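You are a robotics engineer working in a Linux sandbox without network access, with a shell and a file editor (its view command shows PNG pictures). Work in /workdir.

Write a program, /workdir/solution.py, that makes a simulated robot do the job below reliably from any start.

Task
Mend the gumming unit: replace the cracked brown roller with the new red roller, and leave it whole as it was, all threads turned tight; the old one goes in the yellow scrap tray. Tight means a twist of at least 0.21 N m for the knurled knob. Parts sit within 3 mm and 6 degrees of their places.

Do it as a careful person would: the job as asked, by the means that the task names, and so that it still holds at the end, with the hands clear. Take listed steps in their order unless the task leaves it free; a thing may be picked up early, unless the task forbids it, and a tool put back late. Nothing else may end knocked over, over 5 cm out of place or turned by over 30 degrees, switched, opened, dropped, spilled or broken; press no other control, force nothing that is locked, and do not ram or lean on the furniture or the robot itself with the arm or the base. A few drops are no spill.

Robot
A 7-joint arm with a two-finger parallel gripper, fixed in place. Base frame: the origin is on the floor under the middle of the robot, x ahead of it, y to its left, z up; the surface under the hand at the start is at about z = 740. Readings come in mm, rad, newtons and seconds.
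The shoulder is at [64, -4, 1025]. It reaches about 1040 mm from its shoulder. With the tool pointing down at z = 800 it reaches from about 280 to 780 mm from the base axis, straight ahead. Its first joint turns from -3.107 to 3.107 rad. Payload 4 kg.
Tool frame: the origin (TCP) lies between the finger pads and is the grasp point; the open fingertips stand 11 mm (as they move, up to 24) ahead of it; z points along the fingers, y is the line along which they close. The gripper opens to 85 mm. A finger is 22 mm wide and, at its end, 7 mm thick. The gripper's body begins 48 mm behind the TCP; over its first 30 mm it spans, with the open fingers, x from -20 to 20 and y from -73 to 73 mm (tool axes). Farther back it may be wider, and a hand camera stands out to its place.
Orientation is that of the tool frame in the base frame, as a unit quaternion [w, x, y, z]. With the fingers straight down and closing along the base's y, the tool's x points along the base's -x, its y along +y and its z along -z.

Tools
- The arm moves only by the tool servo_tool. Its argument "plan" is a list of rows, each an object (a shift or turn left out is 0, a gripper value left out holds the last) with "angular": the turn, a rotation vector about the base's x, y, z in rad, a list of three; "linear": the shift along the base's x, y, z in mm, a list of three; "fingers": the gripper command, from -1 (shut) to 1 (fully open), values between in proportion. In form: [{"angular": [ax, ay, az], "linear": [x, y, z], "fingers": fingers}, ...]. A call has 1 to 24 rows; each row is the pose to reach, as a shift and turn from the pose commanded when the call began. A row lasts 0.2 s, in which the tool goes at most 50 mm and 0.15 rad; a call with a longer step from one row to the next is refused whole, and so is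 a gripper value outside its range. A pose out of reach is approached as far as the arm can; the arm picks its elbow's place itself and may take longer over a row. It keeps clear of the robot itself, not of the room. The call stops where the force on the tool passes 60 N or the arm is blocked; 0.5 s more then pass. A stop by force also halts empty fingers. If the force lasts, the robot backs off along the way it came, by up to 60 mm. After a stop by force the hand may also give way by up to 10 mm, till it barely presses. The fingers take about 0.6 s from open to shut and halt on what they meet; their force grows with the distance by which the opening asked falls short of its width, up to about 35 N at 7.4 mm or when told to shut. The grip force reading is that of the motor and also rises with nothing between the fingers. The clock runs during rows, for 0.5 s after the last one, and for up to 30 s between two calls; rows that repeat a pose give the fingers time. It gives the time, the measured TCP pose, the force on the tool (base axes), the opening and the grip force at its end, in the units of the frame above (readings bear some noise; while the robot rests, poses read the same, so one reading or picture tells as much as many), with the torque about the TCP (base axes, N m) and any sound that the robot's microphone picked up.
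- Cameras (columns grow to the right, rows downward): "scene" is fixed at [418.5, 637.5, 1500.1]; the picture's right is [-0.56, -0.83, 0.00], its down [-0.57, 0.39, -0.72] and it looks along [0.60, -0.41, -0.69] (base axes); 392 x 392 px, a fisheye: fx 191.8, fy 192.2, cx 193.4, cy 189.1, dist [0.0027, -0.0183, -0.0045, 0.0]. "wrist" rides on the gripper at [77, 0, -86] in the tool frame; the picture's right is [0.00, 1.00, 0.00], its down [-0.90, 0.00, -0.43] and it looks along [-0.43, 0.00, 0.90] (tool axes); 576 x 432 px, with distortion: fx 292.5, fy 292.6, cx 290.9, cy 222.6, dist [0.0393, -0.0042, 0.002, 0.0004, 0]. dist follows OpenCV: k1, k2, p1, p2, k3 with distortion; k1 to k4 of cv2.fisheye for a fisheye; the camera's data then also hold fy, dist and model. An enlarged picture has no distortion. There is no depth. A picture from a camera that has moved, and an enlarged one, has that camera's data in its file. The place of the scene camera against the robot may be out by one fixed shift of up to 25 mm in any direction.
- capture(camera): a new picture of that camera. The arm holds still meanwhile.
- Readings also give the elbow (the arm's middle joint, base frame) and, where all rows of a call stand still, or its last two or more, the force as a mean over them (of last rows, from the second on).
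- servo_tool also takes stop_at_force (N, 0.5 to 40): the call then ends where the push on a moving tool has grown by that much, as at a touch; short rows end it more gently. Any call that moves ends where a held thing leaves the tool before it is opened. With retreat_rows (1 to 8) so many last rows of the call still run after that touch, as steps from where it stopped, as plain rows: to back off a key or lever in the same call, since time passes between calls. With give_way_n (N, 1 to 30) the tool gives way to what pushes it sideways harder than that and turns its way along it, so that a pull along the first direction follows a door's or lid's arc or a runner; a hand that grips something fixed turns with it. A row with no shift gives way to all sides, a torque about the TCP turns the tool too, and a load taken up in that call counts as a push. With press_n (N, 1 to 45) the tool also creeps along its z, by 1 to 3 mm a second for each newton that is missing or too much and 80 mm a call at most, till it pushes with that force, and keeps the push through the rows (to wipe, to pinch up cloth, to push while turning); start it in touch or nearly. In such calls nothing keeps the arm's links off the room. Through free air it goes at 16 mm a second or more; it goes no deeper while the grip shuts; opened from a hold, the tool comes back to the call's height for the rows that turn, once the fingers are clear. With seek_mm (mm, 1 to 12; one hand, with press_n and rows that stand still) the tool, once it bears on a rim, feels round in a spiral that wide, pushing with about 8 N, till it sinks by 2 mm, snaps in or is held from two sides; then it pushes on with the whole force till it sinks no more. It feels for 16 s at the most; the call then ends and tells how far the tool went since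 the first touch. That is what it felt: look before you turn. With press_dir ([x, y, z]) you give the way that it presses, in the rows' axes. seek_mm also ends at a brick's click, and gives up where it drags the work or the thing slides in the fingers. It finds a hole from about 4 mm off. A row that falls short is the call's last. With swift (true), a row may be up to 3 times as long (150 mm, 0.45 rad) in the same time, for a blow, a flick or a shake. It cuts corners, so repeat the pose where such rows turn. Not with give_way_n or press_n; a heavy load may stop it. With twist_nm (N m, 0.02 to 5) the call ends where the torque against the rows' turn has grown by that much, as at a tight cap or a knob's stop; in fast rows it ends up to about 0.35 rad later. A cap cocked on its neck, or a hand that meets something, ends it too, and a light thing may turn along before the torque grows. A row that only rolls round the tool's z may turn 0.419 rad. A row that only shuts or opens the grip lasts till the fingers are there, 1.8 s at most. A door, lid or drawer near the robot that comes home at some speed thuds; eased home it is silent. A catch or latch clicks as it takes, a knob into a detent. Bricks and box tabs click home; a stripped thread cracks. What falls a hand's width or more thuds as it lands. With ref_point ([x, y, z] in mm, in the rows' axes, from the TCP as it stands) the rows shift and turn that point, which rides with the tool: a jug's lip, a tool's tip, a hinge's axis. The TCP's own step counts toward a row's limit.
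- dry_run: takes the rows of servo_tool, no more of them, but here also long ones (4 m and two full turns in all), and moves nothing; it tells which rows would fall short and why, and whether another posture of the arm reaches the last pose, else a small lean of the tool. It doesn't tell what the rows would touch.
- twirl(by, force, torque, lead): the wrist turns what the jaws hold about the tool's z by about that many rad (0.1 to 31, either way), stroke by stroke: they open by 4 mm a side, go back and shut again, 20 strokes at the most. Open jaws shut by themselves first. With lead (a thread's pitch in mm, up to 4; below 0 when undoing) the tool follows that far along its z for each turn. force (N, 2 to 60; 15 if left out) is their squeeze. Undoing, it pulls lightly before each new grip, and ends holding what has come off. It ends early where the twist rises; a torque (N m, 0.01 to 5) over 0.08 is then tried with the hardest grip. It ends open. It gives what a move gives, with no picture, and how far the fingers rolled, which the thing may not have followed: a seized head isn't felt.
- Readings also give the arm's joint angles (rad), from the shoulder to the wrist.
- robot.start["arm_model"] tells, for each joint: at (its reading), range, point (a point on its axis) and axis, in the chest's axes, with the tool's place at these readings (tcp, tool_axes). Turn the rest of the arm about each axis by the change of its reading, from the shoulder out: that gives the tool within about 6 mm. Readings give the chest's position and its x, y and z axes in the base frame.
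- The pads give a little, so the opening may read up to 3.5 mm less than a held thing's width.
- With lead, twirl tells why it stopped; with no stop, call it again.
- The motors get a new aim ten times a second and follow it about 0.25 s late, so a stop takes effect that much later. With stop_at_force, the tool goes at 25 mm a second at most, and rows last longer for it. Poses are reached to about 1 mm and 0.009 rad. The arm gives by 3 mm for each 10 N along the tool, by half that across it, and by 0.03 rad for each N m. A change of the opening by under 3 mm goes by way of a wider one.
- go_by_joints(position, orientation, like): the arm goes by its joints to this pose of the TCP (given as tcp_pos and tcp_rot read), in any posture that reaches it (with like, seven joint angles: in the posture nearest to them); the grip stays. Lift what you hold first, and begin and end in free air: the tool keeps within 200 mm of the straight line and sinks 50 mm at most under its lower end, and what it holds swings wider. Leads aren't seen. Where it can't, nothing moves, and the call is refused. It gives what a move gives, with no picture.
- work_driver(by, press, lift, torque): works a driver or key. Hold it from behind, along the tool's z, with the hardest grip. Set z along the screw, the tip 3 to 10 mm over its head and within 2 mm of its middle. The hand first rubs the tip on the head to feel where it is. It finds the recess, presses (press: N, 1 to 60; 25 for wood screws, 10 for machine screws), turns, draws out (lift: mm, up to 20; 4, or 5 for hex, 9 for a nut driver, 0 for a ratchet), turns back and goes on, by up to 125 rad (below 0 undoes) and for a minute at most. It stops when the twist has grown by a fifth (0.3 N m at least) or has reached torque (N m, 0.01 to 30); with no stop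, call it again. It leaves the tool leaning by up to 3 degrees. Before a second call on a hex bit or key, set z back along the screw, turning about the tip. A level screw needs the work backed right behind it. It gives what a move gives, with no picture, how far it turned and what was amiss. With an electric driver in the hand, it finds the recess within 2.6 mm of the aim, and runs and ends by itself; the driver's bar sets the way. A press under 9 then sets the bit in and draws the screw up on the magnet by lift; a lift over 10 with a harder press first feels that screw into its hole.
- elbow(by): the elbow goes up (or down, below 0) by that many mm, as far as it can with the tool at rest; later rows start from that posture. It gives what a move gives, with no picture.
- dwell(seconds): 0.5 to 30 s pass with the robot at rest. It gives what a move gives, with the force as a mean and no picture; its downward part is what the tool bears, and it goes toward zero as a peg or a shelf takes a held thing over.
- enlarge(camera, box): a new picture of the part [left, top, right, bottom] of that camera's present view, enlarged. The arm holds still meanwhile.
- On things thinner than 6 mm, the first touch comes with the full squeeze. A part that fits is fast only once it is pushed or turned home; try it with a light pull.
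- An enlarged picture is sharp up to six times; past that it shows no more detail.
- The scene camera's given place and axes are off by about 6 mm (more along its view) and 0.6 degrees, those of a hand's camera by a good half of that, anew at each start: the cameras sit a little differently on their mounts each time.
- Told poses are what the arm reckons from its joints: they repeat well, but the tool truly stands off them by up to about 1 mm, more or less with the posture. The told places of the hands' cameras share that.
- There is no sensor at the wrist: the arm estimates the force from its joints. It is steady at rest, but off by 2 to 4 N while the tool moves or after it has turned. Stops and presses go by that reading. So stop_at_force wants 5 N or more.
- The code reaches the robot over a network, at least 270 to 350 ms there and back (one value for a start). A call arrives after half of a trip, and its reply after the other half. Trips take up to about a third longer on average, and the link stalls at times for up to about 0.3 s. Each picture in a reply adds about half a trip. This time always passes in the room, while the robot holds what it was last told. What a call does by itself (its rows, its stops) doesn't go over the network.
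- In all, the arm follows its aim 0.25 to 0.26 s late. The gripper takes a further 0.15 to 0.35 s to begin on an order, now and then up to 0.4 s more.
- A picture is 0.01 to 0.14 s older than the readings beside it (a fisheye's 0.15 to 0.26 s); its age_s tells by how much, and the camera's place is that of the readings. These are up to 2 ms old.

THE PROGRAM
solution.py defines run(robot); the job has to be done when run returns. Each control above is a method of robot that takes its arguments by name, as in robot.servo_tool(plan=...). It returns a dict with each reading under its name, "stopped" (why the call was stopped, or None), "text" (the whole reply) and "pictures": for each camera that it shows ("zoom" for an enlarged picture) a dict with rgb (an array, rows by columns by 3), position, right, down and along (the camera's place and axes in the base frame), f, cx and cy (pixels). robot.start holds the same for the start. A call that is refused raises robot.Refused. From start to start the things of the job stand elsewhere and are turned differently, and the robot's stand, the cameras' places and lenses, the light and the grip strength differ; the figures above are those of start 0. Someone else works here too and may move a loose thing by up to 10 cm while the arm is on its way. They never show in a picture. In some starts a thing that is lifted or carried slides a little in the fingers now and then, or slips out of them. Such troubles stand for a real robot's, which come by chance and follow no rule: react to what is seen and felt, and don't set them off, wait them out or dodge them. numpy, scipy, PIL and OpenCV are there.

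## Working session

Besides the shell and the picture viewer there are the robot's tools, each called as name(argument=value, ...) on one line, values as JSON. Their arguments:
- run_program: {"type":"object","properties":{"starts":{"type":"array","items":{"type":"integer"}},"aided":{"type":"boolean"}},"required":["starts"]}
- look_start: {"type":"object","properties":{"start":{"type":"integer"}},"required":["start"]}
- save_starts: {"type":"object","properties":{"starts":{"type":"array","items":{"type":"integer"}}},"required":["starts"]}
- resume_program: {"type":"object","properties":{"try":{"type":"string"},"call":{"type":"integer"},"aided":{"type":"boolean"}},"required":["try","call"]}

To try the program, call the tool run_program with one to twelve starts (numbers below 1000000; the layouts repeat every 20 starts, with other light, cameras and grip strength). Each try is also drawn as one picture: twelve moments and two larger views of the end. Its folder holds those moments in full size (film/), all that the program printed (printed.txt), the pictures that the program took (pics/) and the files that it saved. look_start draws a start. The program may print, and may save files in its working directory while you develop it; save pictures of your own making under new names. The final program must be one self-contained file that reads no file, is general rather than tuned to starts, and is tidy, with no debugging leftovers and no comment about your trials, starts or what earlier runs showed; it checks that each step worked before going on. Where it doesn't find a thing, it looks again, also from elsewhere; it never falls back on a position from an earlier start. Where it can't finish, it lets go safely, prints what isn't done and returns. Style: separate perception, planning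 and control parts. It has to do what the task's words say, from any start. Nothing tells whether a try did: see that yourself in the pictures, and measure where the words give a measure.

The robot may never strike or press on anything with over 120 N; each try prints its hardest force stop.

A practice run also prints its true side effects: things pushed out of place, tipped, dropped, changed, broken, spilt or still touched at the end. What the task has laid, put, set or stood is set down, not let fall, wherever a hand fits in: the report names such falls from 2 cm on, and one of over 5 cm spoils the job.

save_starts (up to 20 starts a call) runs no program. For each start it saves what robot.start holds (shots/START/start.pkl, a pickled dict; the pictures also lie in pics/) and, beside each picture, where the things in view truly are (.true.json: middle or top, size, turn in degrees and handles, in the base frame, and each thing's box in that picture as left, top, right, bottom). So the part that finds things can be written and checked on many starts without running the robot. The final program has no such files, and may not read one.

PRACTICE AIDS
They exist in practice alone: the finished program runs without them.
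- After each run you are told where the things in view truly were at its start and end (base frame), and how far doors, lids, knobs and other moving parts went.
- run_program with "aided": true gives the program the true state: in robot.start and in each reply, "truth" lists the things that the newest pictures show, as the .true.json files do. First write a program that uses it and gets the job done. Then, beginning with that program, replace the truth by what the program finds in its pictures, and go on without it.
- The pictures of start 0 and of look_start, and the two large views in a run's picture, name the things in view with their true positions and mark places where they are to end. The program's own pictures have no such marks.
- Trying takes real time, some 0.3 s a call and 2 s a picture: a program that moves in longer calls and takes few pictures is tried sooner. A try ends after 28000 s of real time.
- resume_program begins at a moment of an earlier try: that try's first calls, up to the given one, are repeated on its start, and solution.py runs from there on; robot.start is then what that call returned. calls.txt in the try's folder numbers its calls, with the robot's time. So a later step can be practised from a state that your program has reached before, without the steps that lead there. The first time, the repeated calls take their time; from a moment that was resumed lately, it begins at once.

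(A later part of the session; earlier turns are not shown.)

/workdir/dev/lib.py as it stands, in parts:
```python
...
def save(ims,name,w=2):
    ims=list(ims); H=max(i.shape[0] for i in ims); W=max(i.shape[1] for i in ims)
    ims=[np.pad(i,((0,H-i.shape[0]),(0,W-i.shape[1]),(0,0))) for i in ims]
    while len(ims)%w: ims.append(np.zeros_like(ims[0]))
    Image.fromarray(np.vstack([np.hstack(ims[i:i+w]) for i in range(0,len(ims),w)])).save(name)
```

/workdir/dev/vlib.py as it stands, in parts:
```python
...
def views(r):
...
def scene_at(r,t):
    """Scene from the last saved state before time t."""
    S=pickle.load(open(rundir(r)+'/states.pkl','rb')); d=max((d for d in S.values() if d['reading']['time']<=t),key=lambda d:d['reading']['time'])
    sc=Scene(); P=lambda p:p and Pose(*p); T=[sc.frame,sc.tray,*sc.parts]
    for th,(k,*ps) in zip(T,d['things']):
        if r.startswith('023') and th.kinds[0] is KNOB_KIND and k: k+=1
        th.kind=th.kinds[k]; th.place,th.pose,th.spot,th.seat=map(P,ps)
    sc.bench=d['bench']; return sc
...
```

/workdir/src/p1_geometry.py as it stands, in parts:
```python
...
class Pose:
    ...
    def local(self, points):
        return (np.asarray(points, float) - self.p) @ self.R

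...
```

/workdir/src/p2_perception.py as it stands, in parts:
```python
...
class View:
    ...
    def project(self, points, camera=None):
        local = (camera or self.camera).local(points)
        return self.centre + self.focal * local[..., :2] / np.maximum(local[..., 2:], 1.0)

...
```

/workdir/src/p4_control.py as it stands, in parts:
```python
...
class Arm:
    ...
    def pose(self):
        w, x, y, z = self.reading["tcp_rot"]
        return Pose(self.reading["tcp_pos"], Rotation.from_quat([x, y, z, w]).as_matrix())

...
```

```bash
cd /workdir && cat src/p5_job*; cat build.sh; cat dev/tail.py
```

```text
# ======================================================================================
# Control: the job, step by step
# ======================================================================================

TWISTS = (0.42,) * 6 + (0.3,) * 4       # N m, for each go at tightening: the wrist's estimate is rough
UNDOING_TWIST = 0.8
SEATED_GAP = 2.5                        # mm over its goal at which a part that bears counts as home
NUDGES = ((0, 0), (0, 0), (1, 0), (-1, 0), (0, 1), (0, -1))     # mm, for each try at a seat


class Job:
    def __init__(self, robot):
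        self.arm, self.scene = Arm(robot), Scene()
        self.eyes = Eyes(self.arm, self.scene)

    # ---- picking up

    def home_in(self, part, grasp):
        """Brings the open hand just over the grasp, looking on the way; tells whether the part was where expected."""
        arm, scene, cruise = self.arm, self.scene, BENCH_Z + CRUISE
        low = max((scene.pose_of(part) @ grasp.pose).p[2] + 44, self.eyes.outline(part)[:, 2].max() + 32)
        arm.travel((scene.pose_of(part) @ grasp.pose).at_height(max(low, cruise)), grasp.opening)
        if not self.eyes.follow(part):
            return False
        if low > cruise - 25:
            return True
        tool = scene.pose_of(part) @ grasp.pose
        arm.fly(tool.at_height(cruise), settle=0)
        arm.fly(tool.at_height(low))
        return self.eyes.follow(part)

    def close_on(self, part, grasp):
        """Goes down from just over the grasp and shuts the fingers; gives the part's pose in the tool's axes."""
        arm = self.arm
        tool = self.scene.pose_of(part) @ grasp.pose
        part.missed.append(grasp)
        arm.fly(tool.at_height(arm.aim.p[2]), settle=0)
        left = arm.feel(tool, force=7, step=5, near=3)
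        if left > 4:
            raise Trouble("the fingers met something on the way down")
        if left:
            arm.move(arm.aim.raised(1.5))
        arm.grip(0)
        if not grasp.width - 4.5 < arm.opening < grasp.width + 2.5:
            raise Trouble(f"the fingers shut to {arm.opening} mm, not on the part")
        part.missed.clear()
        return grasp.pose.raised(arm.aim.p[2] - tool.p[2]).inverse()

    def lift(self, part, grasp):
        """From just over the grasp: takes hold, undoes a knob from its stud, and lifts the part to cruising height."""
        arm, scene = self.arm, self.scene
        grip = self.close_on(part, grasp)
        if part.place and part.kind is KNOB_KIND:
            self.unscrew()
            grasp = KNOB_KIND.grasps[0]
            grip = Pose(grip.p, grasp.pose.R.T)
        start, source, place = arm.aim, scene.pose_of(part), part.place
        way_out = max(part.kind.entry - place.p[2], 0) + 6 if place else 8
        arm.load, scene.held, scene.grasp, scene.grip = arm.opening, part, grasp, grip
        part.pose, part.place = source, None
        if arm.feel(start.raised(way_out), force=12, step=4) > 1:
            arm.move(start, step=3)
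            scene.held, part.place = None, place
            raise Trouble("it does not come free")
        scene.grip, part.kind = grip @ grasp.tilt, grasp.tips_to or part.kind
        arm.rise()
        if source.tilt > 0.1:
            high = BENCH_Z + CRUISE + ROLLER_HALF * np.sin(source.tilt)
            arm.fly(arm.aim.at_height(high), step=30, settle=0)
            arm.fly((source.levelled() @ grip.inverse()).at_height(high), settle=0)

    def roll_clear(self, part, tool, way):
        """Rolls a roller over the bench under the shut fingertips."""
        arm = self.arm
        tool = tool.shifted(-way * ROLL_STEP / 2)
        arm.travel(tool.raised(15), 0)
        for _ in range(2):
            arm.fly(tool.raised(8), settle=0)
            if not arm.feel(tool.raised(-6), force=6, step=1.6, near=10):
                break
            arm.fly(arm.aim.raised(-2), settle=0)
            arm.feel(arm.aim.shifted(2 * ROLL_STEP * way), force=15, step=4)
            arm.fly(arm.aim.raised(10), settle=0)
            tool = tool.shifted(ROLL_STEP * way)

    def pull_clear(self, part, grasp, shift):
        """Draws a roller along its axis by one end."""
        if self.home_in(part, grasp):
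            self.close_on(part, grasp)
            self.arm.feel(self.arm.aim.shifted(shift + 1.0 * UP), force=15, step=5)
            self.arm.grip(grasp.opening)

    def make_room(self, part):
        """Gets a roller out of a place too narrow for a grasp at its middle."""
        room = self.eyes.room_round(part)
        for choose, clear in ((choose_roll, self.roll_clear), (choose_pull, self.pull_clear)):
            plan = choose(self.scene, part, room)
            if plan:
                clear(part, *plan)
                part.missed.clear()
                return self.eyes.search_part(part)
        part.missed.clear()
        raise Trouble("there is no room for the hand")

    def set_right(self, part):
        """Tips a fallen part toward upright, or first takes it where there is room for that."""
        scene, room = self.scene, self.eyes.survey()
        grasp = choose_tip(scene, part, room) or choose_grasp(scene, part, part.kind.grasps)
        spot = grasp and choose_spot(scene, part, room, [grasp])
        if not spot:
            raise Trouble("there is no room to set it upright")
        if self.home_in(part, grasp):
            self.lift(part, grasp)
            self.set_down(part, None, spot)

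    def take(self, part, target):
        """Picks a part up the right way up, with a grasp that suits the target."""
        for _ in range(8):
            room = self.eyes.room_round(part) if part.missed and not part.place else None
            grasp = part.upright and choose_grasp(self.scene, part, part.kind.grasps, target, room)
            if part.kind is ROLLER_KIND and not part.place and (not grasp or len(part.missed) > 1):
                self.make_room(part)
            elif not grasp:
                self.set_right(part)
            elif self.home_in(part, grasp):
                return self.lift(part, grasp)
        raise Trouble("it is never where it was seen")

    # ---- setting down

    def align(self, part, base, place):
        """Brings the held part over a place on the base (frame, tray, or None for the bench); gives the part's goal."""
        arm, scene, eyes = self.arm, self.scene, self.eyes

        def goal():
            return base.pose @ place if base else place

        for _ in range(5):
            hover = (goal() @ scene.grip.inverse()).at_height(BENCH_Z + CRUISE)
            arm.travel(hover)
            if base is scene.frame:
                view = eyes.shoot_seat(part)
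            else:
                view = eyes.shoot(np.vstack([eyes.outline(thing) for thing in (part, base) if thing]), 12)
            eyes.update_grip(view)
            if base and not eyes.update(view, base):
                eyes.search(base)
                continue
            error = hover.inverse() @ (goal() @ scene.grip.inverse()).at_height(hover.p[2])
            if base is not scene.frame or np.linalg.norm(error.p) < 2.5 and np.linalg.norm(turn_vector(error.R)) < 0.04:
                return goal()
        raise Trouble("it does not keep still")

    def lower(self, goal, clear, near):
        """Lowers the held part: freely to one height over the goal, then with care, and from the other height gently.

        Gives the height over the goal at which it bears.
        """
        arm = self.arm
        tool = goal @ self.scene.grip.inverse()
        arm.fly(tool.at_height(arm.aim.p[2]), settle=0)
        if arm.aim.p[2] > tool.p[2] + clear:
            arm.fly(tool.raised(clear), step=25)
        blocked = near < clear and arm.feel(tool.raised(near), force=8, step=5)
        for force in () if blocked else (5.5, 11):
            if not arm.feel(tool.raised(-9), force=force, step=1.6, near=np.inf):
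                raise Trouble("there is nothing under it")
            if arm.pose.p[2] < tool.p[2] + SEATED_GAP:
                break
        return arm.pose.p[2] - tool.p[2]

    def let_go(self):
        arm, scene = self.arm, self.scene
        scene.held.pose, scene.held = (arm.pose @ scene.grip).levelled(), None
        arm.grip(scene.grasp.opening)

    def back_off(self):
        self.arm.fly(self.arm.aim.raised(20), step=10, settle=0)

    def set_down(self, part, base, place):
        """Sets the held part on the bench or in the tray, and looks whether it stays."""
        goal = self.align(part, base, place)
        if self.lower(goal, clear=48, near=11) > 10:
            raise Trouble("something lies in its way")
        self.let_go()
        part.pose = part.pose.at_height(goal.p[2])
        self.back_off()
        self.arm.travel(self.arm.aim.at_height(BENCH_Z + CRUISE))
        self.eyes.follow(part)

    def insert(self, part):
        """Lowers the held part into its seat and lets go; a knob comes to rest on the start of its thread."""
        scene = self.scene
        place = part.seat.raised(THREAD_LENGTH if part.kind is KNOB_KIND else 0)
        turned = place.turned(choose_turn(part.kind, scene.frame.pose @ place, scene.grip))
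        clear = part.kind.entry - place.p[2] + 4
        for nudge in NUDGES:
            goal = self.align(part, scene.frame, turned.shifted((*nudge, 0)))
            if scene.has_slid():
                raise Trouble("it has slid in the fingers")
            gap = self.lower(goal, clear, clear)
            if gap < SEATED_GAP:
                self.let_go()
                part.place = place
                return
            self.arm.feel(self.arm.aim.raised(clear - gap), force=12, step=4)
        self.eyes.search(scene.frame)
        raise Trouble("it does not go into its seat")

    # ---- knobs

    def unscrew(self):
        """Undoes the knob between the fingers until it comes off in them."""
        for _ in range(6):
            _, reason = self.arm.twirl(-10 * np.pi, UNDOING_TWIST)
            if "still held" in reason:
                return
        raise Trouble("it does not come off its thread")

    def screw_home(self, knob):
        """Runs the knob between the open fingers down its thread, and tightens it until it gives no more."""
        arm = self.arm
        home = self.scene.frame.pose(knob.seat.p + KNOB_KIND.grasps[0].pose.p)
        height, met_before = min(knob.place.p[2] - knob.seat.p[2], THREAD_LENGTH), False
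        for twist in TWISTS:
            arm.fly(Pose(home + UP * max(height, 0), stance(heading_of(arm.aim.R))), settle=0)
            rolled, reason = arm.twirl(4 * np.pi, twist)
            met = "torque asked" in reason
            if met and met_before and rolled < 1.0:
                knob.place = knob.seat
                return
            height, met_before = height - THREAD_PITCH * rolled / (2 * np.pi), met
        raise Trouble("it does not come tight")

    # ---- steps

    def prepare(self):
        arm, scene, eyes = self.arm, self.scene, self.eyes
        start = sweep_view(np.clip(azimuth_of(arm.aim.p), -1.3, 1.3))
        arm.fly(arm.aim.at_height(start.p[2]), opening=85, settle=0)
        arm.unwind(start)
        eyes.search(scene.frame, start)
        eyes.calibrate()
        for thing in (scene.tray, scene.new):
            eyes.search(thing, survey_view(scene.frame.pose))
        if not choose_grasp(scene, scene.new, ROLLER_KIND.grasps):
            self.make_room(scene.new)
        room = eyes.survey()
        for part in (scene.upper, *scene.keepers, *scene.knobs):
            part.spot = choose_spot(scene, part, room, part.kind.plain_grasps)

    def lay_down(self):
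        """Sets whatever is in the hand on the bench."""
        scene = self.scene
        spot = choose_spot(scene, scene.held, self.eyes.survey(), [scene.grasp])
        if spot is None:
            raise Trouble("there is no room for it on the bench")
        self.set_down(scene.held, None, spot)

    def park(self, part):
        """Takes a part out of the unit and lays it on the bench."""
        scene = self.scene
        if scene.held:
            self.lay_down()
        if not part.upright and not scene.lies_free(part):
            self.set_right(part)
        if not scene.lies_free(part):
            spot = choose_spot(scene, part, self.eyes.survey(), part.kind.plain_grasps)
            if spot is None:
                raise Trouble("there is no room for it on the bench")
            self.take(part, spot)
            self.set_down(part, None, spot.turned(choose_turn(part.kind, spot, scene.grip)))
        if not scene.lies_free(part):
            raise Trouble("it does not lie clear of the unit")
        part.spot = None

    def scrap(self):
        """Puts the old roller in the tray, unless it lies there."""
        scene, part = self.scene, self.scene.old
        place = Pose((0, 0, TRAY_FLOOR + ROLLER_RADIUS))
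        self.eyes.search(scene.tray)
        if not scene.held and not part.place:
            self.eyes.search(part)
        if scene.held or not scene.in_tray(part):
            if not scene.held:
                self.take(part, scene.tray.pose @ place)
            self.set_down(part, scene.tray, place.turned(choose_turn(part.kind, scene.tray.pose @ place, scene.grip)))
        if not scene.in_tray(part):
            raise Trouble("it is not lying in the tray")

    def fit(self, part):
        """Puts a part in its seat, screws it home if it is a knob, and checks that it sits there."""
        scene = self.scene
        on_thread = part.place and part.kind is KNOB_KIND and part.place.p[2] < part.seat.p[2] + THREAD_LENGTH + 2.5
        if on_thread:
            grasp = choose_grasp(scene, part, part.kind.grasps)
            if not self.home_in(part, grasp):
                raise Trouble("it has been moved")
            self.close_on(part, grasp)
            self.arm.grip(grasp.opening)
        elif not self.is_seated(part):
            if not scene.held:
                self.take(part, scene.frame.pose @ part.seat)
            if scene.grasp not in part.kind.plain_grasps:
                self.lay_down()
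                self.take(part, scene.frame.pose @ part.seat)
            self.insert(part)
        if part.kind is KNOB_KIND:
            self.screw_home(part)
        self.back_off()
        self.check_seated(part)

    def is_seated(self, part):
        limit = (2.5, 2.5, 1.5 if part.kind is KNOB_KIND else 2.5)
        return bool(part.place) and (np.abs(part.place.p - part.seat.p) < limit).all() and part.place.tilt < 0.08

    def check_seated(self, part):
        for _ in range(3):
            if part.place:
                tool = min((self.scene.pose_of(part) @ grasp.pose for grasp in part.kind.plain_grasps), key=strain)
                self.arm.travel(tool.at_height(max(tool.p[2] + 44, BENCH_Z + CRUISE)))
                if self.eyes.follow(part):
                    break
        if not self.is_seated(part):
            raise Trouble("it does not sit in its place")

    def steps(self):
        scene = self.scene
        outer = (*scene.knobs, *scene.keepers, scene.upper)
        return [("find the unit, the red roller and the tray", self.prepare),
                *((f"take off the {part.name}", partial(self.park, part)) for part in outer),
                ("put the brown roller in the scrap tray", self.scrap),
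                *((f"fit the {part.name}", partial(self.fit, part)) for part in (scene.new, *outer[::-1])),
                ("see that the brown roller is still in the scrap tray", self.scrap)]

    # ---- when a step goes wrong

    def get_clear(self):
        """Notes a part that has fallen, and gets the hand back into free air."""
        arm, scene = self.arm, self.scene
        if scene.held and not arm.load:
            scene.held.pose = (arm.pose @ scene.grip).levelled().at_height(scene.bench)
            scene.held, scene.lost = None, scene.held
        elif not scene.held:
            arm.grip(max(arm.opening + 12, 30))
        arm.rise()

    def recover(self):
        scene = self.scene
        self.get_clear()
        if scene.lost:
            self.eyes.search_part(scene.lost)
        if scene.held and (scene.grasp.tips_to or not scene.held.upright or scene.has_slid()):
            self.lay_down()

    def attempt(self, name, step, tries=10):
        """Tries a step several times; tells whether it was done."""
        spent = 0
        while spent < tries:
            try:
                if spent:
                    self.recover()
                step()
                return True
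            except (Trouble, self.arm.robot.Refused) as trouble:
                print(f"{name}: {trouble}")
                spent += 4 if isinstance(trouble, NotFound) else 1
        return False

    def withdraw(self):
        self.scene.lost = None
        self.get_clear()
        if self.scene.held:
            self.lay_down()
        self.arm.move(self.arm.aim.at_height(BENCH_Z + 300))


def run(robot):
    job = Job(robot)
    steps = job.steps()
    while steps and job.attempt(*steps[0]):
        steps.pop(0)
    job.attempt("withdraw", job.withdraw, tries=2)
    print("Not done: " + "; ".join(name for name, _ in steps) if steps else "The unit is mended.")
#!/bin/sh
# ./build.sh            final file
# ./build.sh dev ['python settings']
cd /workdir; cat src/p[0-5]*.py > solution.py
if [ "$1" = dev ]; then cat dev/tail.py >> solution.py; echo "_DROP={}; _DROPROWS=40; _NOSCREW=False; _SEED=0; $2" >> solution.py; fi
python3 -m py_compile solution.py && wc -l solution.py


# ---- development logging
import pickle as _pk, time as _tm, os as _os, traceback as _tb
np.set_printoptions(precision=2,suppress=True,linewidth=200)
_L=open('log.txt','w'); _V=[]; _T=[0.0]; _truth=[[]]; _J=[None]; _plan=[None]; _rng=[None]; _N=[0]; _S={}; _step=[0]
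def _log(*a): _L.write('%6.1f '%_T[0]+' '.join(map(str,a))+'\n'); _L.flush()
def _ps(p): return '%s r%s'%(p.p.round(2),(turn_vector(p.R)*1000).round(0))
class _R:
    def __init__(s,r): s.r=r; s.start=r.start; s.Refused=r.Refused
    def __getattr__(s,n):
        def f(**k):
            j=_J[0]; drop=False; _N[0]+=1
            if n=='servo_tool' and j and j.arm.load and _plan[0] is not None:
                rows=len(k['plan'])
                if _plan[0]<rows:
                    drop=True; i=_plan[0]; _plan[0]=None; pl=[dict(r) for r in k['plan']]; pl=(pl+[dict(pl[-1]) for _ in range(4)])[:min(i+4,24)]
                    for r in pl[min(i,20):]: r['fingers']=float(min(1,(j.arm.load+8)/42.5-1))
                    k=dict(plan=pl); _log('INJECT drop of',j.scene.held.name,'row',i,'of',rows)
                else: _plan[0]-=rows
            try:
                o=getattr(s.r,n)(**k)
                if drop: _N[0]+=1; o=s.r.servo_tool(plan=[dict(fingers=-1)]*2); o['stopped']='the held thing left the tool'
            except s.Refused as e: _log('REFUSED',n,e); raise
            if 'truth' in o: _truth[0]=o['truth']
            if 'time' in o:
                _T[0]=o['time']
                ex=[x for x in o['text'].split('\n') if x.split(':')[0] not in('time','tcp_pos','tcp_rot','force','moment','gripper_width','grasp_force','joint angles','elbow','chest position','chest axes',"joints allow a turn about the tool's z of") and 'mean force' not in x]
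                last=k['plan'][-1] if 'plan' in k else {}
                _log('  >',n[:5],k.get('by',''),k.get('torque',''),len(k.get('plan',[])),np.round(last.get('linear',[]),1),np.round(last.get('angular',[]),2),{a:b for a,b in k.items() if a in('stop_at_force','twist_nm')} or '','->',o['tcp_pos'],'F',o['force'],'Mz',o['moment'][2],'w',o['gripper_width'],'j3/7',o['joint angles'][2],o['joint angles'][6],[x.replace('the force on the tool changed by as much as was asked','TOUCH').split('; the commanded')[0][:150] for x in ex] or '')
            return o
        return f
_View0=View.__init__
def _vi(s,picture,camera,tool,opening):
    _View0(s,picture,camera,tool,opening); s.id=len(_V)
    _V.append(dict(jpg=cv2.imencode('.jpg',np.asarray(picture['rgb'])[...,::-1],[1,95])[1],f=s.focal,cx=s.centre[0],cy=s.centre[1],cam=(camera.p,camera.R),tool=(tool.p,tool.R),opening=opening,t=_T[0],fits=[],truth=_truth[0]))
View.__init__=_vi
_fit0=fit_edges; _names={id(FRAME):'FRAME',id(ROLLER):'ROLLER',id(KEEPER):'KEEPER',id(KNOB):'KNOB',id(TRAY):'TRAY'}
def fit_edges(views,model,guess,spread,screens=(),mount_spread=(0,)*6):
    f=_fit0(views,model,guess,spread,screens,mount_spread); B=lambda bs:[(_names[id(b.solids)],b.pose.p,b.pose.R) for b in bs]
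    for v in views[:2]: _V[v.id]['fits'].append(dict(model=B(model),guess=(guess.p,guess.R),spread=spread,screens=B(screens),pose=(f.pose.p,f.pose.R),support=f.support))
    _log('  fit v%d'%views[0].id,_names[id(model[0].solids)],'up%.0f'%(f.pose.R@model[0].pose.R)[2,2],'sup %.2f'%f.support,'at',f.pose.p,'yaw %.3f'%f.pose.yaw,'d',_ps(guess.inverse()@f.pose),('mount '+_ps(f.mount_shift)) if any(mount_spread) else '')
    return f
def _near(p,name):
    key={'knob':'knob','keeper':'keeper','roller':name}[name.split()[-1]]
    ts=[t for t in _truth[0] if key in t['name'] and 'centre' in t]
    t=min(ts,key=lambda t:np.linalg.norm(t['centre']-p),default=None)
    return t and (t['centre'],t['yaw'],t.get('tilt'))
def _wrap(cls,name):
    g=getattr(cls,name)
    def f(s,*a,**k):
        _log(name.upper(),*[x.name if isinstance(x,Thing) else x for x in a if isinstance(x,(Thing,str))])
        if name=='attempt': _step[0]=a[0]
        if name in('attempt','recover'): _S[_N[0]]=_dump(s,name=='recover'); _log('STATE',_N[0])
        if name=='lift':
            _J[0]=s; _plan[0]=int(_rng[0].uniform(0,_DROPROWS)) if _rng[0].random()<_DROP.get(a[0].name.split()[-1],0)*(0.3 if len(a[0].__dict__.get('_dropped',[])) else 1) else None
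            if _plan[0] is not None: a[0]._dropped=[1]
        if name=='screw_home' and _NOSCREW: s.arm.fly(s.arm.aim.raised(1)); a[0].seat=a[0].place; return
        try: o=g(s,*a,**k)
        except Trouble as e: _log('TROUBLE in',name,e); raise
        if name=='lower': _log('GAP %.2f'%o, s.scene.held.name)
        if name=='align': _log('GRIP',_ps((s.scene.grip@s.scene.grasp.after)),'aim-pose',_ps(s.arm.aim.inverse()@s.arm.pose))
        if name=='check_seated': _log('SEATED',a[0].name,a[0].place.p-a[0].seat.p)
        if name=='inspect': _log('INSPECTED',o,a[0].name,'kind',a[0].kinds.index(a[0].kind),'seat' if a[0].place else '',o and (a[0].pose.p,round(np.degrees(a[0].pose.yaw)),round(a[0].pose.tilt,2)),'true',_near(a[1].p,a[0].name),'v%d'%(len(_V)-2))
        return o
    setattr(cls,name,f)
for _n in ('attempt','take','lift','make_room','roll_clear','pull_clear','set_right','lay_down','align','lower','insert','unscrew','screw_home','check_seated','recover'): _wrap(Job,_n)
for _n in ('search','inspect','calibrate','survey'): _wrap(Eyes,_n)
def _dump(j,rec):
    sc,e,P=j.scene,j.eyes,lambda p:p and (p.p,p.R)
    T=[sc.frame,sc.tray,*sc.parts]; I=lambda t:T.index(t) if t else None
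    G=[g for k in sc.held.kinds for g in k.grasps+k.tips] if sc.held else []
    return dict(step=_step[0],rec=rec,things=[(t.kinds.index(t.kind),P(t.place),P(t.pose),P(t.spot),P(t.seat)) for t in T],bench=sc.bench,held=I(sc.held),lost=I(sc.lost),grip=P(sc.grip),grasp=G.index(sc.grasp) if G else None,
        eyes=(e.focal,e.centre,P(e.told_mount),P(e.mount_error)),aim=P(j.arm.aim),load=j.arm.load,reading={k:v for k,v in j.arm.reading.items() if k not in('pictures','truth','arm_model')})
def _resume(robot,d):
    j=Job.__new__(Job); robot.start=d['reading']; j.arm,j.scene=Arm(robot),Scene(); j.eyes=e=Eyes.__new__(Eyes); sc=j.scene; P=lambda p:p and Pose(*p)
    T=[sc.frame,sc.tray,*sc.parts]; I=lambda i:None if i is None else T[i]
    for t,(k,*ps) in zip(T,d['things']): t.kind=t.kinds[k]; t.place,t.pose,t.spot,t.seat=map(P,ps)
    sc.bench,sc.held,sc.lost,sc.grip=d['bench'],I(d['held']),I(d['lost']),P(d['grip'])
    if sc.held: sc.grasp=[g for k in sc.held.kinds for g in k.grasps+k.tips][d['grasp']]
    e.arm,e.scene,e.just_found=j.arm,sc,None; e.focal,e.centre=d['eyes'][:2]; e.told_mount,e.mount_error=map(P,d['eyes'][2:]); j.arm.aim,j.arm.load=P(d['aim']),d['load']
    steps=j.steps(); steps=steps[[n for n,_ in steps].index(d['step']):][:_STEPS]
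    if d["rec"]: _step[0]=d["step"]; j.attempt(d["step"],j.recover)
    while steps and j.attempt(*steps[0]): steps.pop(0)
    j.attempt('withdraw',j.withdraw,tries=2); print('left:',[n for n,_ in steps])
_run0=run; _RESUME=None; _STEPS=99
def run(robot):
    _rng[0]=np.random.default_rng(int(abs(sum(robot.start.get('tcp_pos',[0]))*10))+_SEED)
    try:
        if _RESUME:
            import base64; _N[0],d=_pk.loads(base64.b64decode(_RESUME)); _resume(_R(robot),d)
        else: _run0(_R(robot))
    except Exception: _log(_tb.format_exc()); raise
    finally: _pk.dump(_V,open('views.pkl','wb')); _pk.dump(_S,open('states.pkl','wb'))
```

```bash
cd /workdir && cat dev/vlib.py; echo ------; cat dev/t22.py; echo ------; cat dev/t23.py; echo -----; cat dev/ed.py; cat dev/res.py; ls runs | tail -30; ls runs/030_start46
```

```text
exec(open('/workdir/dev/lib.py').read())
SOL={'FRAME':FRAME,'ROLLER':ROLLER,'KEEPER':KEEPER,'KNOB':KNOB,'TRAY':TRAY}
def rundir(r):
    return sorted(glob.glob(f'/workdir/runs/{r}'))[-1]
def views(r):
    V=pickle.load(open(rundir(r)+'/views.pkl','rb')); out=[]
    for d in V:
        rgb=cv2.imdecode(d['jpg'],1)[...,::-1].copy()
        v=mkview(dict(rgb=rgb,f=d['f'],cx=d['cx'],cy=d['cy']),Pose(*d['cam']),Pose(*d['tool']),d['opening'])
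        v.t=d['t']; v.truth=d['truth']; v.fits=[]
        for f in d['fits']:
            B=lambda bs:[Body(SOL[n],Pose(p,R)) for n,p,R in bs]
            v.fits.append(dict(model=B(f['model']),guess=Pose(*f['guess']),spread=f['spread'],screens=B(f['screens']),pose=Pose(*f['pose']),support=f['support'],name=f['model'][0][0]))
        out.append(v)
    return out
def show(v,k=1.5,label='',fits=True):
    im=cv2.resize(v.raw,None,fx=k,fy=k,interpolation=cv2.INTER_CUBIC)
    if fits:
        for f,c in zip(v.fits,[(255,0,255),(0,255,255),(255,255,0),(0,0,255),(255,128,0)]*9):
            im=overlay(v,placed(f['model'],f['pose']),f['screens'],k=k,col=c,im=im)
    cv2.putText(im,label+' t%.0f '%v.t+' '.join('%s %.2f'%(f['name'][:3],f['support']) for f in v.fits[:6]),(5,18),0,0.55,(255,255,255),2)
    return im
def scene_at(r,t):
    """Scene from the last saved state before time t."""
    S=pickle.load(open(rundir(r)+'/states.pkl','rb')); d=max((d for d in S.values() if d['reading']['time']<=t),key=lambda d:d['reading']['time'])
    sc=Scene(); P=lambda p:p and Pose(*p); T=[sc.frame,sc.tray,*sc.parts]
    for th,(k,*ps) in zip(T,d['things']):
        if r.startswith('023') and th.kinds[0] is KNOB_KIND and k: k+=1
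        th.kind=th.kinds[k]; th.place,th.pose,th.spot,th.seat=map(P,ps)
    sc.bench=d['bench']; return sc
def thing(sc,name): return [t for t in (sc.frame,sc.tray,*sc.parts) if t.name==name][0]
def inspections(r):
    import re
    for l in open(rundir(r)+'/log.txt'):
        m=re.match(r'\s*([\d.]+) INSPECTED (\w+) (\w+ \w+) .* true (.*) v(\d+)',l)
        if m: yield float(m[1]),m[2]=='True',m[3],eval(m[4]),int(m[5])
------
from vlib import *
ims=[]
for s in (42,46,54,57):
    V=views(f'030_start{s}')
    wide=[v for v in V if abs(v.focal-292)<15 and v.fits and v.fits[0]['name']=='KNOB' and v.t>V[-1].t-330]
    print(s,[(V.index(v),round(v.t)) for v in wide])
    ks={tuple(k['centre'])+(k['yaw'],k.get('tilt')) for v in V[-40:] for k in v.truth if 'knob' in k['name']}; print(ks)
    v=[v for v in wide if v.camera.p[2]<1180][0]; im=show(v,1.4,str(s),fits=False)
    for k in ks:
        q=v.project(np.array(k[:3]))*1.4; cv2.circle(im,(int(q[0]),int(q[1])),25,(255,0,255),1)
    ims.append(im)
save(ims,'o.png',2)
------
from vlib import *
ims=[]
for s,ids in ((46,(15,18,21)),(54,(87,89,91)),(57,(81,83,86))):
    V=views(f'030_start{s}')
    for i in ids:
        f=max(V[i].fits,key=lambda f:f['support']); k=[k for k in V[i].truth+V[i+1].truth if 'knob' in k['name'] and k['centre'][2]<800]
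        print(s,i,'guess',V[i].fits[0]['guess'].p,'best %.2f'%f['support'],f['pose'].p,k and k[0]['centre'])
        if i==ids[0] or i==ids[1]: ims+=[show(V[i],0.75,str(s),fits=False),show(V[i+1],0.75,str(s),fits=False)]
save(ims,'o.png',4)
-----
def sub(f,a,b):
    s=open(f).read(); assert s.count(a)==1,(f,a,s.count(a)); open(f,'w').write(s.replace(a,b))
def cut(f,a,b,new=''):
    s=open(f).read(); i=s.index(a); j=s.index(b,i); open(f,'w').write(s[:i]+new+s[j:])
c='/workdir/src/p4_control.py'; j='/workdir/src/p5_job.py'; g='/workdir/src/p1_geometry.py'; p='/workdir/src/p2_perception.py'; pl='/workdir/src/p3_planning.py'
# usage: res.py RUN call ['settings']
import sys,pickle,base64,os
os.system('/workdir/build.sh dev "%s"'%(sys.argv[3] if len(sys.argv)>3 else ''))
n=int(sys.argv[2]); S=pickle.load(open('/workdir/runs/%s/states.pkl'%sys.argv[1],'rb'))
open('/workdir/solution.py','a').write('_RESUME=%r\n'%base64.b64encode(pickle.dumps((n,S[n])))); print(S[n]['step'],S[n]['rec'],S[n]['reading']['time'])
023_start14
023_start15
023_start6
023_start7
023_start9
024_start9
025_start20
025_start23
025_start31
025_start32
025_start35
025_start36
025_start38
025_start7
026_start13
026_start4
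026_start7
027_start7
028_start0
028_start13
028_start7
029_start38
030_start41
030_start42
030_start43
030_start45
030_start46
030_start49
030_start54
030_start57
calls.txt
film
film.png
log.txt
pics
printed.txt
solution.py
states.pkl
views.pkl
```

```bash
cd /workdir/dev && cat lib.py; cat > t24.py <<'E'
from vlib import *
ims=[]
for s in (46,54,57):
    V=views(f'030_start{s}')
    wide=[v for v in V if abs(v.focal-292)<15 and v.fits and v.fits[0]['name']=='KNOB' and v.t>V[-1].t-330]
    print(s,[(V.index(v),round(v.t)) for v in wide])
    ks={tuple(k['centre'])+(k['yaw'],k.get('tilt')) for v in V[-40:] for k in v.truth if 'knob' in k['name']}; print(ks)
    k=min(ks,key=lambda k:k[2]); sc=scene_at(f'030_start{s}',V[-1].t); print('frame',sc.frame.pose.p,sc.frame.pose.yaw,sc.frame.pose.local(np.array(k[:3])))
    for v in wide[:4]:
        q=v.project(np.array(k[:3])).astype(int); 
        im=cv2.getRectSubPix(v.raw,(130,130),(float(q[0]),float(q[1]))); ims.append(cv2.resize(im,None,fx=3,fy=3,interpolation=cv2.INTER_CUBIC))
save(ims,'o.png',4)
E
python3 t24.py
```

```text
import pickle,json,glob,time,sys,os
import numpy as np,cv2
from PIL import Image
for f in sorted(glob.glob('/workdir/src/p[0-3]*.py')): exec(compile(open(f).read(),f,'exec'))
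np.set_printoptions(precision=2,suppress=True,linewidth=170)
def mkview(pic,cam,tool,op):
    v=View(pic,cam,tool,op); v.raw=np.asarray(pic['rgb']); v.told=cam; return v
def load(s):
    fs=glob.glob(f'/workdir/runs/01[67]_start{s}/views.pkl')
    if not fs: return None
    return {t[0]:mkview(t[1],camera_pose(t[1]),Pose(t[2],t[3]),t[4]) for t in pickle.load(open(fs[0],'rb'))}
def truth(s):
    T={}
    for c in ('scene','wrist'):
        for t in json.load(open(f'/workdir/shots/{s}/pics/000_{c}.true.json'))['things']: T[t['name']]=t
    return T
def unit_truth(s):
    b=truth(s)['blue roller']; return Pose.level([b['centre'][0],b['centre'][1],740],np.radians(b['yaw']+90))
def assembled():
    s=Scene(); return s.model(s.frame)
def overlay(view,bodies,screens=(),k=2,col=(255,0,255),im=None,raw=False):
    if im is None: im=cv2.resize(view.raw,None,fx=k,fy=k,interpolation=cv2.INTER_CUBIC)
    if raw: px=view.project(np.vstack([b.edges(view.camera.p,1.5)[0] for b in bodies]))
    else: px=EdgeSamples(view,bodies,screens,limit=5000).pixels
    for p in px:
        q=(p+0.5)*k-0.5
        if abs(q).max()<5000: cv2.circle(im,(int(round(q[0]*4)),int(round(q[1]*4))),3,col,-1,cv2.LINE_AA,2)
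    return im
def save(ims,name,w=2):
    ims=list(ims); H=max(i.shape[0] for i in ims); W=max(i.shape[1] for i in ims)
    ims=[np.pad(i,((0,H-i.shape[0]),(0,W-i.shape[1]),(0,0))) for i in ims]
    while len(ims)%w: ims.append(np.zeros_like(ims[0]))
    Image.fromarray(np.vstack([np.hstack(ims[i:i+w]) for i in range(0,len(ims),w)])).save(name)
46 [(75, 747), (82, 800), (84, 814), (87, 835), (94, 885), (97, 906), (100, 926), (107, 977), (112, 1016), (113, 1027), (120, 1077)]
{(538.0, 156.0, 761.0, 108.0, 48), (553.0, 5.0, 849.0, -90.0, 0)}
frame [580.43 110.11 740.02] -0.001957097316740364 [-42.52  45.8   20.98]
54 [(164, 1624), (165, 1633), (168, 1654), (170, 1668), (175, 1702), (178, 1722), (181, 1740), (188, 1793), (195, 1847), (202, 1900), (203, 1907), (206, 1929)]
{(538.0, 29.0, 759.0, -105.0, 180), (553.0, -145.0, 855.0, -156.0, 0)}
frame [580.38 -40.37 740.41] -0.0005011523412380122 [-42.41  69.35  18.59]
57 [(153, 1550), (156, 1571), (162, 1614), (167, 1650), (172, 1684), (175, 1703), (182, 1754), (183, 1758), (190, 1809), (193, 1835), (196, 1857)]
{(602.0, -146.0, 855.0, -89.0, 0), (584.0, -47.0, 761.0, -35.0, 48)}
frame [626.69 -39.63 740.32] 0.020137431369998654 [-42.83  -6.5   20.68]
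```

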